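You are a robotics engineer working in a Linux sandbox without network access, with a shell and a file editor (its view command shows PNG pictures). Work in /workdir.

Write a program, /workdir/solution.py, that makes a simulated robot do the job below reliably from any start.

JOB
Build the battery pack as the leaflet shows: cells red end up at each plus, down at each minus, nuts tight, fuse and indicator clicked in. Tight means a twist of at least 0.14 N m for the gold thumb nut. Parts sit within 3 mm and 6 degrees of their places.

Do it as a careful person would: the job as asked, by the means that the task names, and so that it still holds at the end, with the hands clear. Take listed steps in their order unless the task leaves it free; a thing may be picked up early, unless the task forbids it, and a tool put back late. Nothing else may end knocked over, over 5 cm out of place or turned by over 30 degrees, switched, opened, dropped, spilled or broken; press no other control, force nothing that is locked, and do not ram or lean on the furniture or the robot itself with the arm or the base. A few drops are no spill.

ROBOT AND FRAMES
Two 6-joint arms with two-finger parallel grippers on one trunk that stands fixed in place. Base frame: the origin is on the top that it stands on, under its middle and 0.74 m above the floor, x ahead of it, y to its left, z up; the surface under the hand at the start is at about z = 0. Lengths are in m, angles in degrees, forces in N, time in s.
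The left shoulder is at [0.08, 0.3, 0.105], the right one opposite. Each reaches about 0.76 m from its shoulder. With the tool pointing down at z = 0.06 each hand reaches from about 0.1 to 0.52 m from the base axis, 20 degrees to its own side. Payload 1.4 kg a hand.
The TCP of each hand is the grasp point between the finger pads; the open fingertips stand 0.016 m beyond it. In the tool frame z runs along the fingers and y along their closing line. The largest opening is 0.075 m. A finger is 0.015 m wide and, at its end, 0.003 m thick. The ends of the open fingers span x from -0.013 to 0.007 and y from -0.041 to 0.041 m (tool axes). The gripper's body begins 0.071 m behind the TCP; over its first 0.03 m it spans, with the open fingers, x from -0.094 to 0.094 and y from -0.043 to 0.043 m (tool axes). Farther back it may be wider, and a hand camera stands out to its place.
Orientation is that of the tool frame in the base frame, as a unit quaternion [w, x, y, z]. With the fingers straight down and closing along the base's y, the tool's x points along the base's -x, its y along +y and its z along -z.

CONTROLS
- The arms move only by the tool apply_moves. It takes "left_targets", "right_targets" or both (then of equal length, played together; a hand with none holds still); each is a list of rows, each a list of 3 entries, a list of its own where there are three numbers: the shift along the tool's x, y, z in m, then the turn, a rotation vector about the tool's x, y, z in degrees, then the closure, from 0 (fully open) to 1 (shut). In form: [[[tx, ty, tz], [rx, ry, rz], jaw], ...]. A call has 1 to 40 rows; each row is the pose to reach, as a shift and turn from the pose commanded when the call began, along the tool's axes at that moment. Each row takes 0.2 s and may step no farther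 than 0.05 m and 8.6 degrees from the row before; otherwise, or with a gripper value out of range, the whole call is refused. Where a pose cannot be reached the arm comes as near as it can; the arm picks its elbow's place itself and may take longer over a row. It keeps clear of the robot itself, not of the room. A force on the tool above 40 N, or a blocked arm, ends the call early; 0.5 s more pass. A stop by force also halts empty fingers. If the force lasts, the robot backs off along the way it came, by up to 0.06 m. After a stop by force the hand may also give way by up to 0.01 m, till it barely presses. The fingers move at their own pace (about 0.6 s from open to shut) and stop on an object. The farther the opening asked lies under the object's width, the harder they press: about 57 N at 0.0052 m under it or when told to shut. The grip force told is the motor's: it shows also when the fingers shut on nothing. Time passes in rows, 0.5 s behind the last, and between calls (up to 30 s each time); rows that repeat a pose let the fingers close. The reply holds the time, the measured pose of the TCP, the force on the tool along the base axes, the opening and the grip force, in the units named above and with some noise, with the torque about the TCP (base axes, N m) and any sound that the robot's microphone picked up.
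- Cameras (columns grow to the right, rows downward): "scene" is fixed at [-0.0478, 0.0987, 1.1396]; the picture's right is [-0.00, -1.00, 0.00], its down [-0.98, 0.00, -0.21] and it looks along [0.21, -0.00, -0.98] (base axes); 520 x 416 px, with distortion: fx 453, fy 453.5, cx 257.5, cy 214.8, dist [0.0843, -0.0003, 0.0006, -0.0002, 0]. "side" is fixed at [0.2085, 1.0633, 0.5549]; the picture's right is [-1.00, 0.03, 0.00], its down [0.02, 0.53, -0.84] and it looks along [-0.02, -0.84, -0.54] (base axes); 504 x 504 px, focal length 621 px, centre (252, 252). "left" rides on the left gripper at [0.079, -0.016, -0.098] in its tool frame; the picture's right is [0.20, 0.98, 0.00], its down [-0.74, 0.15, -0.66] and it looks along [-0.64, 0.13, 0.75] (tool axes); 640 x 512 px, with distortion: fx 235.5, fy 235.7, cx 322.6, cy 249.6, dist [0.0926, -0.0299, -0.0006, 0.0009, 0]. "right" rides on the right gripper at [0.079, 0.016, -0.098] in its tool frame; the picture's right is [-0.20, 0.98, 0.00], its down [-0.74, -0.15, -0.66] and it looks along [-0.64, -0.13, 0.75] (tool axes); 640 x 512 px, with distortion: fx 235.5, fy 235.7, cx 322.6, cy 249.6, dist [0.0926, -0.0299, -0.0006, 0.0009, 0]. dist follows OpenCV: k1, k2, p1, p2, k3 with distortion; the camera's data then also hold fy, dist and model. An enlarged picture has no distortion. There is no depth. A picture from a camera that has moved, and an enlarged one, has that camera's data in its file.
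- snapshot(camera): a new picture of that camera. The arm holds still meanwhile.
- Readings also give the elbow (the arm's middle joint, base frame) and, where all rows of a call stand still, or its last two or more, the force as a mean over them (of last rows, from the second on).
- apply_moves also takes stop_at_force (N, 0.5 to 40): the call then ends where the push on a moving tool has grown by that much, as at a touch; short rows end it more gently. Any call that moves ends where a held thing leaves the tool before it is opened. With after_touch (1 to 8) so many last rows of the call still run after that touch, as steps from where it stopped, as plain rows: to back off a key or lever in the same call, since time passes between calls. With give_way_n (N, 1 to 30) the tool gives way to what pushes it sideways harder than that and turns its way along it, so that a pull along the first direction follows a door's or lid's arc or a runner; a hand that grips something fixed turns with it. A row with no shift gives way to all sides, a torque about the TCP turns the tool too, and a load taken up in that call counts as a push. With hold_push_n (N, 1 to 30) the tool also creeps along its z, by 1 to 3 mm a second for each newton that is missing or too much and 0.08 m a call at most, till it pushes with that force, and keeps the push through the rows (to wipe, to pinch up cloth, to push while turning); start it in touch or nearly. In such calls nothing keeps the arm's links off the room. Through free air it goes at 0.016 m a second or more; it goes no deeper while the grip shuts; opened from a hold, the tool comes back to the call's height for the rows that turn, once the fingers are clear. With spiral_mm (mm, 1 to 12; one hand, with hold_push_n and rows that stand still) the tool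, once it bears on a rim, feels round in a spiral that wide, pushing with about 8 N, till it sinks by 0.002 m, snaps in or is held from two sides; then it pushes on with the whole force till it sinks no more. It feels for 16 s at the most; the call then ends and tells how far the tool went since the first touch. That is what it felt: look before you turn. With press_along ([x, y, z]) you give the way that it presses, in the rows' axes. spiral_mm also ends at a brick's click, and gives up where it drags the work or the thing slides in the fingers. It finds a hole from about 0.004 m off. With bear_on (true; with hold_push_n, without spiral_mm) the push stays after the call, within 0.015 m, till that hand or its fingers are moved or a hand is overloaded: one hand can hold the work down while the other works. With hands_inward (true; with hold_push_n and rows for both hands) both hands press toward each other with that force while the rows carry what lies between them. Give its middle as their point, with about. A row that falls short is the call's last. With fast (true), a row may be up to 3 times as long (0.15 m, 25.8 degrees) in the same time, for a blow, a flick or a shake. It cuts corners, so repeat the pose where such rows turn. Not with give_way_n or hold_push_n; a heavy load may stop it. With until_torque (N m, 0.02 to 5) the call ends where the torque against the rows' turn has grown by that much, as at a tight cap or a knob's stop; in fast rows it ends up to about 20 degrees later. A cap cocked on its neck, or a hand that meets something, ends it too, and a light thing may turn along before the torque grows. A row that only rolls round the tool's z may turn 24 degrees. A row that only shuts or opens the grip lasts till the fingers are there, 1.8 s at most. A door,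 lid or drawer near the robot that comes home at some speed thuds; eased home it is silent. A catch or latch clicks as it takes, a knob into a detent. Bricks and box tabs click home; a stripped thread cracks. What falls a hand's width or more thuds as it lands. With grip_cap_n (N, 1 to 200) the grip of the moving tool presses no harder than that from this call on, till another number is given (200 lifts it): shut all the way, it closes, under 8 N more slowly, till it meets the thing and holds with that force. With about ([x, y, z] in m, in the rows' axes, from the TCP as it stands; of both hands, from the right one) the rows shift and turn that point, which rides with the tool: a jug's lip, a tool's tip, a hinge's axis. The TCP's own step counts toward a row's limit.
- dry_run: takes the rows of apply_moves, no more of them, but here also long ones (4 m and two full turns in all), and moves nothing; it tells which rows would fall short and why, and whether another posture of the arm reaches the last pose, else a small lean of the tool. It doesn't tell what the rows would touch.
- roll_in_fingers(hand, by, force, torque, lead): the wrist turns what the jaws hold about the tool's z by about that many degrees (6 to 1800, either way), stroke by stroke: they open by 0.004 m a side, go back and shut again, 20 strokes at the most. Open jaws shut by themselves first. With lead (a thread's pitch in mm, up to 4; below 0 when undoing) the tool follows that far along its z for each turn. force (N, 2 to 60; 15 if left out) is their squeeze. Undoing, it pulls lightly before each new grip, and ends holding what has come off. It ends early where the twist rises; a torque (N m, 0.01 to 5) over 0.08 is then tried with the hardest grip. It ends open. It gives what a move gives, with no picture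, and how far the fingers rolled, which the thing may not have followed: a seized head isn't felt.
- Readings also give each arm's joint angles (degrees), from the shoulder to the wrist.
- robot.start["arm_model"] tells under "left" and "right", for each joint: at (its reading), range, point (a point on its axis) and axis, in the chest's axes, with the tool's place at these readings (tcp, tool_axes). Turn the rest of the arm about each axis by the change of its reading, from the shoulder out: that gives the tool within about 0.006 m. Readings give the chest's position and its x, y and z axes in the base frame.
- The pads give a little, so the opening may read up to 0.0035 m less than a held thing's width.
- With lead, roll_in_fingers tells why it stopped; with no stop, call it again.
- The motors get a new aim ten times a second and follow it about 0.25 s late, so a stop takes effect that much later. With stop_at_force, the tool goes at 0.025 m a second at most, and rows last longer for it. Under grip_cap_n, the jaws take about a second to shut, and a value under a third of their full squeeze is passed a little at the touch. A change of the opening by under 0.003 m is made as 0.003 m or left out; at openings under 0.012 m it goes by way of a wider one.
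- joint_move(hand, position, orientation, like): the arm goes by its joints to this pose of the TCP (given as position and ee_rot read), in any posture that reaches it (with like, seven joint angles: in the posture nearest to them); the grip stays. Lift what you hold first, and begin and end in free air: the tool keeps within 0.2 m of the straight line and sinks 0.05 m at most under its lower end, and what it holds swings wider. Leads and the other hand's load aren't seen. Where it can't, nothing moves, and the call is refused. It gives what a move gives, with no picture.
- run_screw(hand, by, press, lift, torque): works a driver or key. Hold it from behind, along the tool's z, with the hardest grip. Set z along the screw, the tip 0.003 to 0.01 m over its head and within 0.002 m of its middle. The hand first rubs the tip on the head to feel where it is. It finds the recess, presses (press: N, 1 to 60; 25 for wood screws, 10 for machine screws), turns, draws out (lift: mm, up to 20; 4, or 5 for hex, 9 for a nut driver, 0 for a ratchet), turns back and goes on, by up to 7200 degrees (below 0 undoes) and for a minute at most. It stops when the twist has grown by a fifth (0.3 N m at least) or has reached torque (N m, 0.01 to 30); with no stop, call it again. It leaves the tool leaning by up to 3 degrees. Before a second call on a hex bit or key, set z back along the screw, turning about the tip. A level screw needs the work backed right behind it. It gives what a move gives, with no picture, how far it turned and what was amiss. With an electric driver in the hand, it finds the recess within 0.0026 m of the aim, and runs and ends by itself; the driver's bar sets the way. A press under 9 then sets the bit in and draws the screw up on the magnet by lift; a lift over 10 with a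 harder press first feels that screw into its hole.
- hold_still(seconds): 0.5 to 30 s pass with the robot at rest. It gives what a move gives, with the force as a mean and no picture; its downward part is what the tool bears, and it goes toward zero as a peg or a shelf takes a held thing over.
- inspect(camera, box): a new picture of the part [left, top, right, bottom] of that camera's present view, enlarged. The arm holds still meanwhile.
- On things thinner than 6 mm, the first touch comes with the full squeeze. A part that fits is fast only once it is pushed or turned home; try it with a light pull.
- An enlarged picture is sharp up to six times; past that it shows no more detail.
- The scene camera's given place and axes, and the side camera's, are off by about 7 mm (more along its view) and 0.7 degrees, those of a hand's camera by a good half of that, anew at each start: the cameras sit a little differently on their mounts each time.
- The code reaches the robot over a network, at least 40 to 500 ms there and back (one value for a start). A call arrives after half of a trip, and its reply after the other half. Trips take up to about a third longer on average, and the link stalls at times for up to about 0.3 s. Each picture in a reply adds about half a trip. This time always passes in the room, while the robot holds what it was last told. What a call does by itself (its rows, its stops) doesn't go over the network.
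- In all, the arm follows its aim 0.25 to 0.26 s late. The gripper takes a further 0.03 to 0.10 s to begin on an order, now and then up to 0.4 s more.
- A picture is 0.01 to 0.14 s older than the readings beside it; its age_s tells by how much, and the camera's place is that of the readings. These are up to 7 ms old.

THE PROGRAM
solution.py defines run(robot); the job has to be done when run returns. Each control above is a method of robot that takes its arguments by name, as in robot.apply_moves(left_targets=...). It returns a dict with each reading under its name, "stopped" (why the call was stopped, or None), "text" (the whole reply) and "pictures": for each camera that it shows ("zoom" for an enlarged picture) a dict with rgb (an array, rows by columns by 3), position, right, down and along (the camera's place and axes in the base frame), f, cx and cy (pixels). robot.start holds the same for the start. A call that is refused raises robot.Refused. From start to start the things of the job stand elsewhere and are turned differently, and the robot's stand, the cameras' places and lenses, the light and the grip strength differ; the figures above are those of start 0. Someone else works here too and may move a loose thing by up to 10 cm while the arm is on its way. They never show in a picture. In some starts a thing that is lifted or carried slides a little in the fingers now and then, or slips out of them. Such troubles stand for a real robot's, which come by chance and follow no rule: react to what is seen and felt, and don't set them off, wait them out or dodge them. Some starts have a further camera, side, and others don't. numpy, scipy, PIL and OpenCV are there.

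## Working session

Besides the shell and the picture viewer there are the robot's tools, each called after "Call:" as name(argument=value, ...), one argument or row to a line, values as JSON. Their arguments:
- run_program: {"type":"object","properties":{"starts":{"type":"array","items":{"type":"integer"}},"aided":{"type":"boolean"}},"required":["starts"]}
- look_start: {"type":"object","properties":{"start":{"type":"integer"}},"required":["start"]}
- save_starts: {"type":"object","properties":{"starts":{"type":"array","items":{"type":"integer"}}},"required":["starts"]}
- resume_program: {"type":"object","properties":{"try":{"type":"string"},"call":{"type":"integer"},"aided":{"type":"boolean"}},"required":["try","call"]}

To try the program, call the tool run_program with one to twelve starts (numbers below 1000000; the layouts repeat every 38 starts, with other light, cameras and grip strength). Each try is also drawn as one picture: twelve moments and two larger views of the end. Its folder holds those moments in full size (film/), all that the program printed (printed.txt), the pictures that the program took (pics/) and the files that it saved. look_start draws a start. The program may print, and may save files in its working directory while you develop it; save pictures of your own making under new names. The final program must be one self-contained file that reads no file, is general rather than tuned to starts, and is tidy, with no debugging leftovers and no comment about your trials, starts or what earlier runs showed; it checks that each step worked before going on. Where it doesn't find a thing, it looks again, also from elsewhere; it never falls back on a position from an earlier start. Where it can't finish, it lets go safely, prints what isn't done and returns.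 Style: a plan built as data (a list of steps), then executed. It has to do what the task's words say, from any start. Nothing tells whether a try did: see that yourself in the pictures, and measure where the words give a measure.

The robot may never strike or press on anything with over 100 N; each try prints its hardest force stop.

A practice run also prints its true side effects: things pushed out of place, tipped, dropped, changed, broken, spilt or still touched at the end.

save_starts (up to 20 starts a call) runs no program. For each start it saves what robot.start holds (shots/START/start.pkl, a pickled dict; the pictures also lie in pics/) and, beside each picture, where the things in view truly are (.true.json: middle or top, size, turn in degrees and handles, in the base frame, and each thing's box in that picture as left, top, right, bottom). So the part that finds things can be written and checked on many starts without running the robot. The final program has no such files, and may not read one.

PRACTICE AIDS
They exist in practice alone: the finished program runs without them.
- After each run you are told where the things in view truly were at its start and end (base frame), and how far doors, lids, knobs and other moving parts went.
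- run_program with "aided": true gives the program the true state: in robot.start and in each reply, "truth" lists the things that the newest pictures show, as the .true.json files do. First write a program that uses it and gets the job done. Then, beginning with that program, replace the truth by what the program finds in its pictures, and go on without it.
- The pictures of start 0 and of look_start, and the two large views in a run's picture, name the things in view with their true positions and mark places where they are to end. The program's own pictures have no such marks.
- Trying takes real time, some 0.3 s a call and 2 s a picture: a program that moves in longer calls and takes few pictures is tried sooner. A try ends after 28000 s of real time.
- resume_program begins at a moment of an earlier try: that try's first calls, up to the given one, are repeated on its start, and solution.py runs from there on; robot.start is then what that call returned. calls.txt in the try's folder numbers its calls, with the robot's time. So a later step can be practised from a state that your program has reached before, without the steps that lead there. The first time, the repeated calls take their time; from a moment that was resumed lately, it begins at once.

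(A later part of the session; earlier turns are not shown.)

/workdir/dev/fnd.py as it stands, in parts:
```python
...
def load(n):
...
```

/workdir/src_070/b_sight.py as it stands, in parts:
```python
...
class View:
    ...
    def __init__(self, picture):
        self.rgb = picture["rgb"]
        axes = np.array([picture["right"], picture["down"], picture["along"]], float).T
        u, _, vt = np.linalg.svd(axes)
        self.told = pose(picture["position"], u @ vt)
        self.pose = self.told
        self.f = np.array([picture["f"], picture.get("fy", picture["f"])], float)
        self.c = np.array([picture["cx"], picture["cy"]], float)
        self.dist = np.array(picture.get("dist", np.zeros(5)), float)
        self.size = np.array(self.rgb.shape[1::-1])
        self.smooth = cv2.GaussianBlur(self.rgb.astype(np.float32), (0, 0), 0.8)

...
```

View /tmp/pol.png

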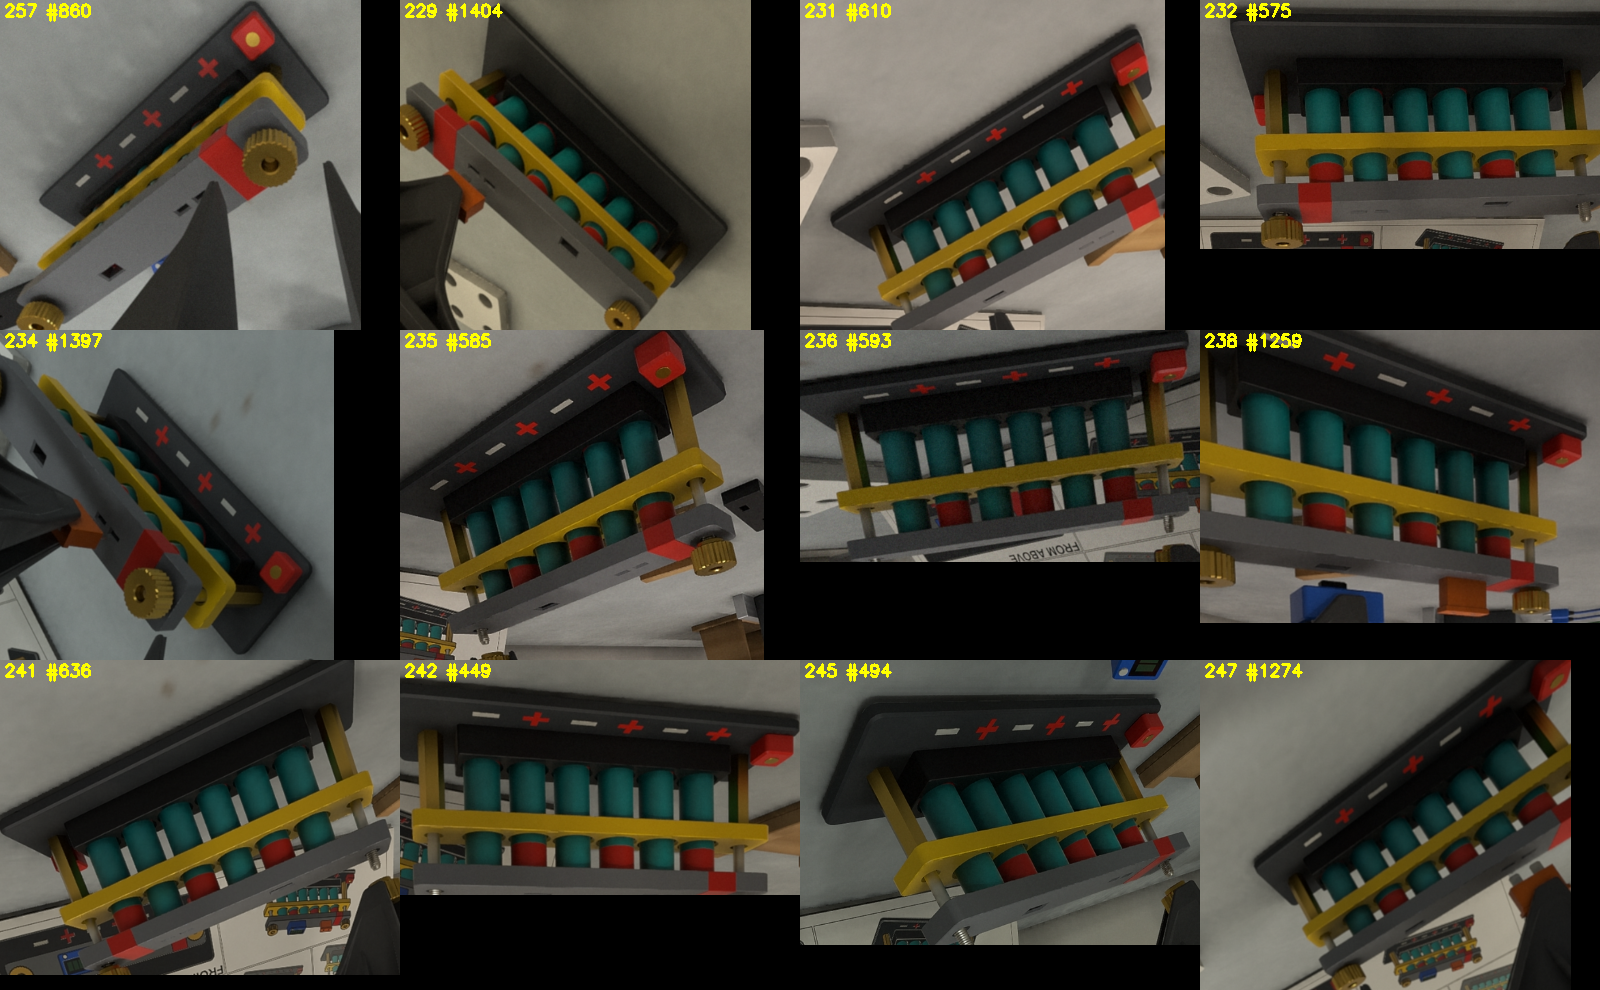

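View /workdir/runs/070_start247/film.png

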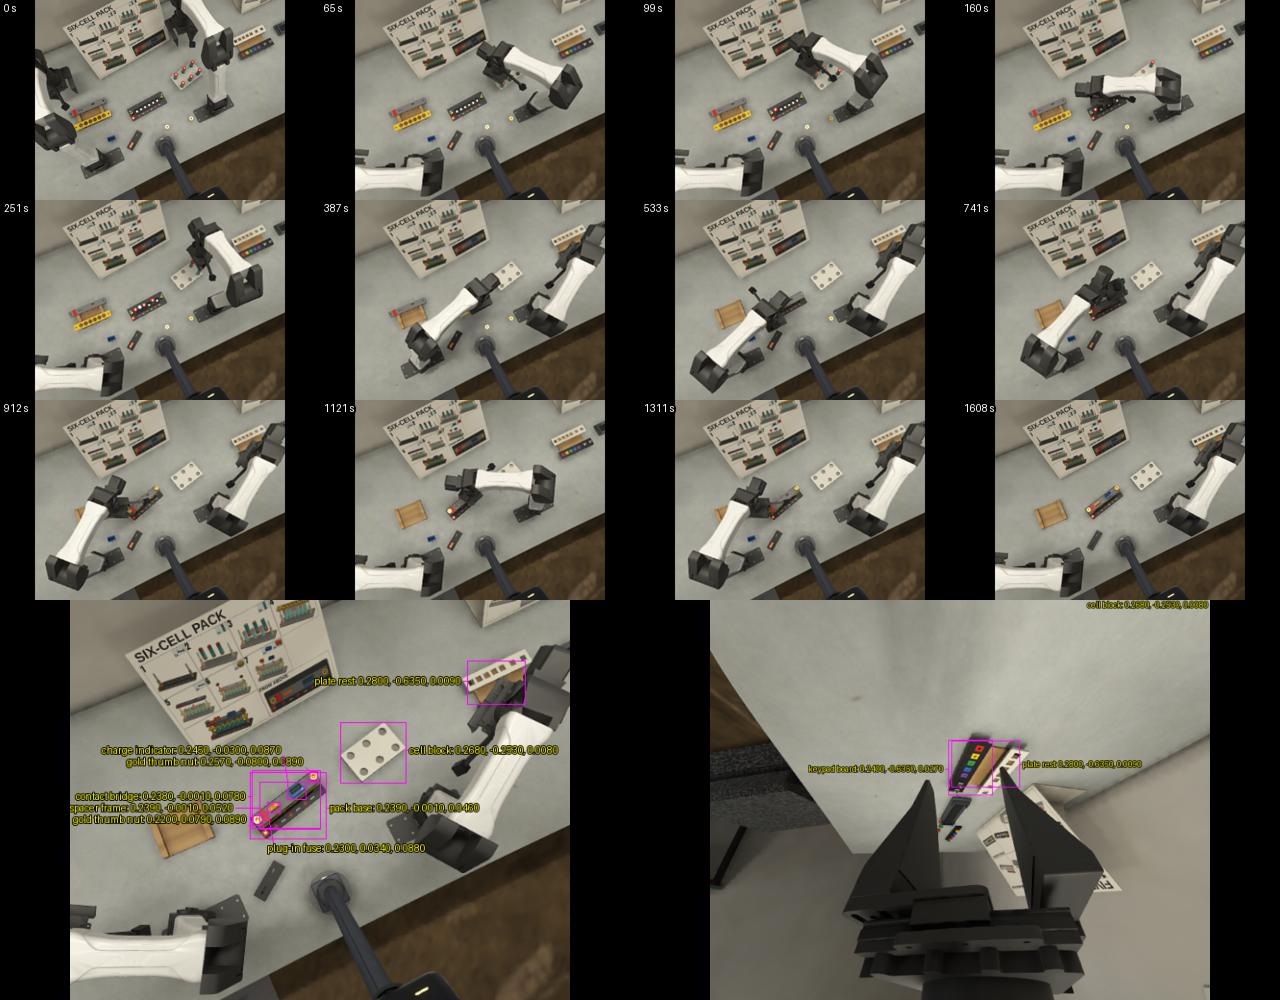

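```bash
cd /workdir && cat > /tmp/p2.py <<'EOF'
import cv2,glob,json,numpy as np,re
B={257:(.268,.016,102),234:(.33,-.052,-84)}
rows=[]
for s,(x,y,a) in B.items():
    u=np.array([np.cos(np.radians(a)),np.sin(np.radians(a)),0]); v=np.array([-u[1],u[0],0])
    P=np.array([[x,y,0]+u*i+v*j+[0,0,z] for i in(-.075,.075) for j in(-.02,.02) for z in(0.02,.08)])
    fs=sorted(glob.glob(f'runs/070_start{s}/pics/*.json'),key=lambda f:int(re.findall(r'/(\d+)_',f)[-1])); out=[]
    for f in fs[len(fs)//7:]:
        c=json.load(open(f)); R=np.array([c['right'],c['down'],c['along']]); L=(P-c['position'])@R.T
        if L[:,2].min()<.03 or c['position'][2]>.6: continue
        uv=L[:,:2]/L[:,2:]*c['f']+[c['cx'],c['cy']]
        if (uv<-60).any() or (uv>[700,570]).any(): continue
        im=cv2.imread(f[:-4]+'png'); h,sa,va=cv2.split(cv2.cvtColor(im,cv2.COLOR_BGR2HSV))
        m=np.zeros(h.shape,np.uint8); cv2.fillConvexPoly(m,cv2.convexHull(uv.astype(np.int32)),1)
        out.append((((h>75)&(h<105)&(sa>90)&(va>35)&(m>0)).sum()/m.sum(),f))
    t=[]
    for _,f in sorted(out)[::-1][:8:2]:
        im=cv2.resize(cv2.imread(f[:-4]+'png'),(400,320)); cv2.putText(im,f'{s} #{f.split("/")[-1][:-10]}',(4,16),0,.55,(0,255,255),2); t.append(im)
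    rows.append(np.hstack(t))
cv2.imwrite('/tmp/pol2.png',np.vstack(rows))
EOF
OMP_NUM_THREADS=1 python3 /tmp/p2.py
```

```text
(no output)
```

View /tmp/pol2.png

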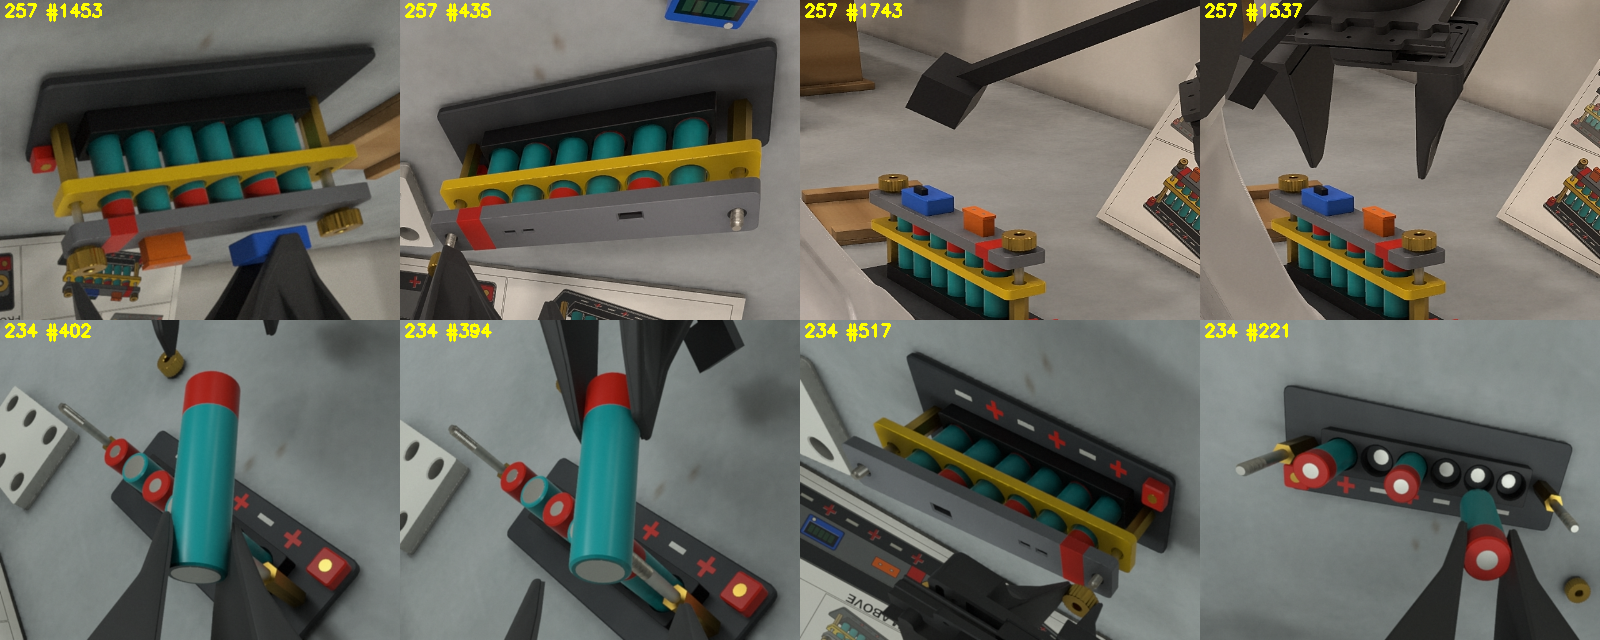

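```bash
cd /workdir && ls runs/070_start257/pics/*.png | sed 's/.*\///' | sort -n | awk -F_ '$1>1440' | tr '\n' ' ' | sed 's/_zoom.png//g'; cat > /tmp/p3.py <<'EOF'
import cv2,glob,json,numpy as np,re
fs=sorted(glob.glob('runs/070_start257/pics/*.png'),key=lambda f:int(re.findall(r'/(\d+)_',f)[-1]))
n=lambda f:int(re.findall(r'/(\d+)_',f)[-1])
a=[f for f in fs if 1445<n(f)<1510][:12]; b=fs[-18:]
t=[]
for f in (a+b)[:30]:
    im=cv2.resize(cv2.imread(f),(280,224)); cv2.putText(im,str(n(f)),(4,16),0,.55,(0,255,255),2); t.append(im)
while len(t)%6: t.append(0*t[0])
cv2.imwrite('/tmp/p3.png',np.vstack([np.hstack(t[i:i+6]) for i in range(0,len(t),6)]))
EOF
OMP_NUM_THREADS=1 python3 /tmp/p3.py
```

```text
1444 1449 1450 1453 1454 1461 1472 1475 1478 1481 1490 1493 1494 1495 1496 1497 1498 1499 1500 1501 1506 1507 1508 1509 1510 1511 1512 1513 1514 1515 1516 1517 1518 1519 1520 1521 1522 1523 1524 1525 1526 1527 1528 1529 1530 1531 1532 1533 1534 1535 1536 1537 1538 1539 1540 1541 1546 1547 1548 1549 1550 1551 1552 1553 1554 1555 1556 1557 1558 1559 1560 1561 1562 1563 1564 1565 1566 1567 1568 1569 1570 1572 1573 1574 1575 1576 1577 1578 1579 1580 1581 1582 1587 1588 1589 1590 1591 1592 1593 1594 1595 1596 1597 1598 1599 1600 1601 1602 1603 1604 1605 1606 1607 1608 1609 1610 1611 1612 1613 1614 1615 1616 1617 1618 1619 1620 1621 1622 1631 1632 1633 1634 1635 1636 1637 1638 1639 1640 1641 1642 1643 1644 1645 1646 1647 1648 1649 1650 1651 1652 1653 1654 1655 1656 1657 1658 1659 1660 1661 1662 1663 1664 1665 1666 1671 1672 1673 1674 1675 1676 1677 1678 1679 1680 1681 1682 1683 1684 1685 1686 1687 1688 1689 1690 1691 1692 1693 1694 1695 1696 1697 1698 1699 1700 1701 1702 1703 1704 1705 1706 1711 1712 1713 1714 1715 1716 1717 1718 1719 1720 1721 1722 1723 1724 1725 1726 1727 1728 1729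 1730 1731 1732 1733 1734 1735 1736 1737 1738 1739 1740 1742 1743 1744 1745 1746 1747 1756 1757 1758 1759 1760 1761 1762 1763 1764 1769 1770 1771 1772 1773 1774 1775 1776 1777 1778 1779 1780 1781 1782 1783 1784 1785 1786 1791 1796 1799 1803 1806 1811 1814 1822 1827 1828 1834 1841 1851 1854 1865 1879 
```

View /tmp/p3.png

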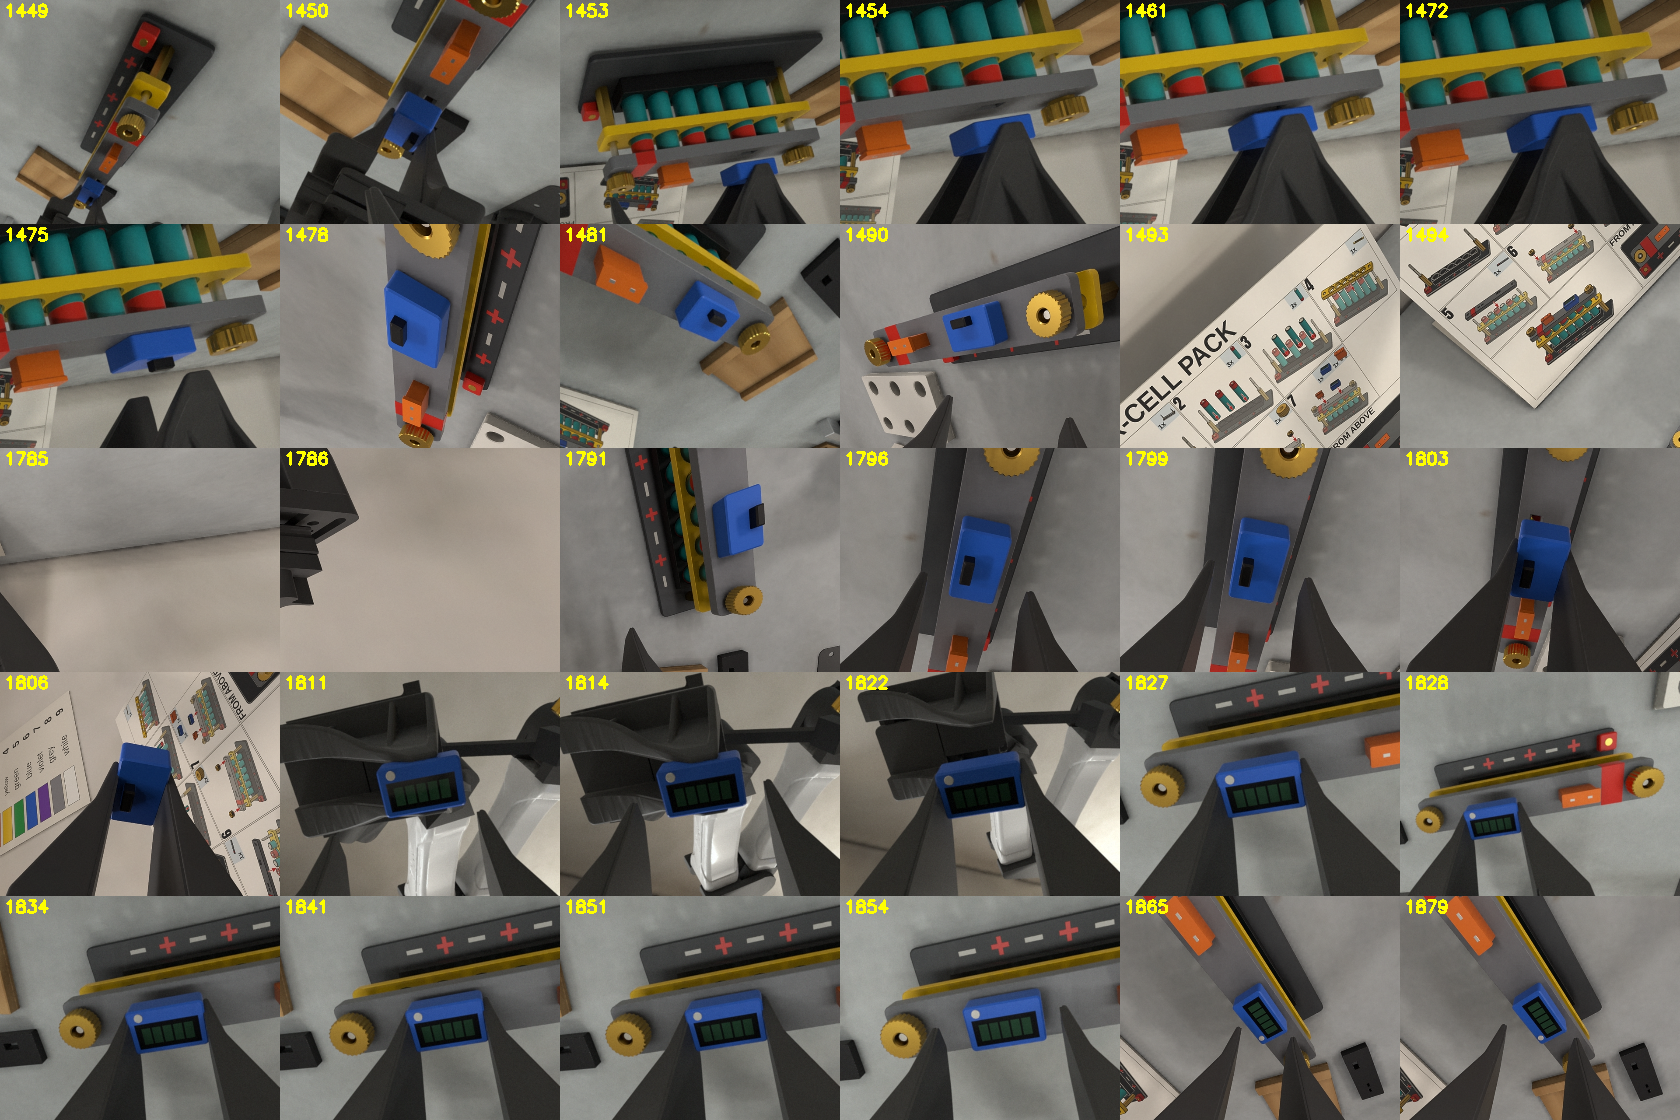

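```bash
cd /workdir && cat > /tmp/p4.py <<'EOF'
import cv2,glob,json,numpy as np,re
n=lambda f:int(re.findall(r'/(\d+)_',f)[-1])
fs=sorted(glob.glob('runs/070_start257/pics/*.png'),key=n)
a=[f for f in fs if n(f)<=1444][-24:]
t=[]
for f in a:
    im=cv2.resize(cv2.imread(f),(280,224)); cv2.putText(im,str(n(f)),(4,16),0,.55,(0,255,255),2); t.append(im)
cv2.imwrite('/tmp/p4.png',np.vstack([np.hstack(t[i:i+6]) for i in range(0,len(t),6)]))
EOF
OMP_NUM_THREADS=1 python3 /tmp/p4.py
```

```text
(no output)
```

View /tmp/p4.png

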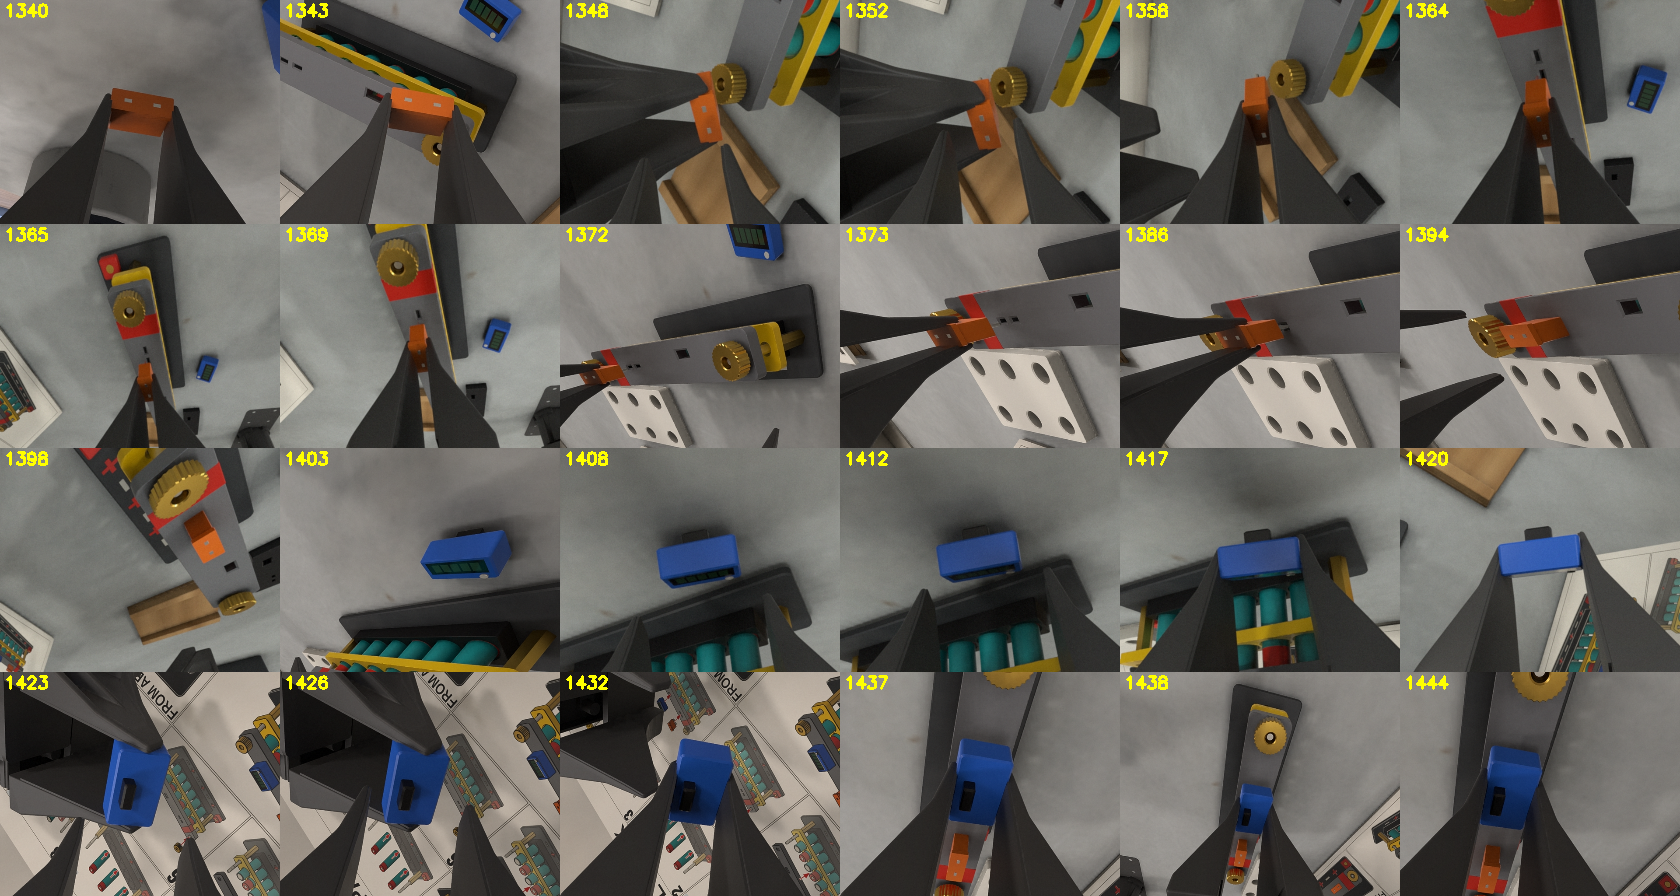

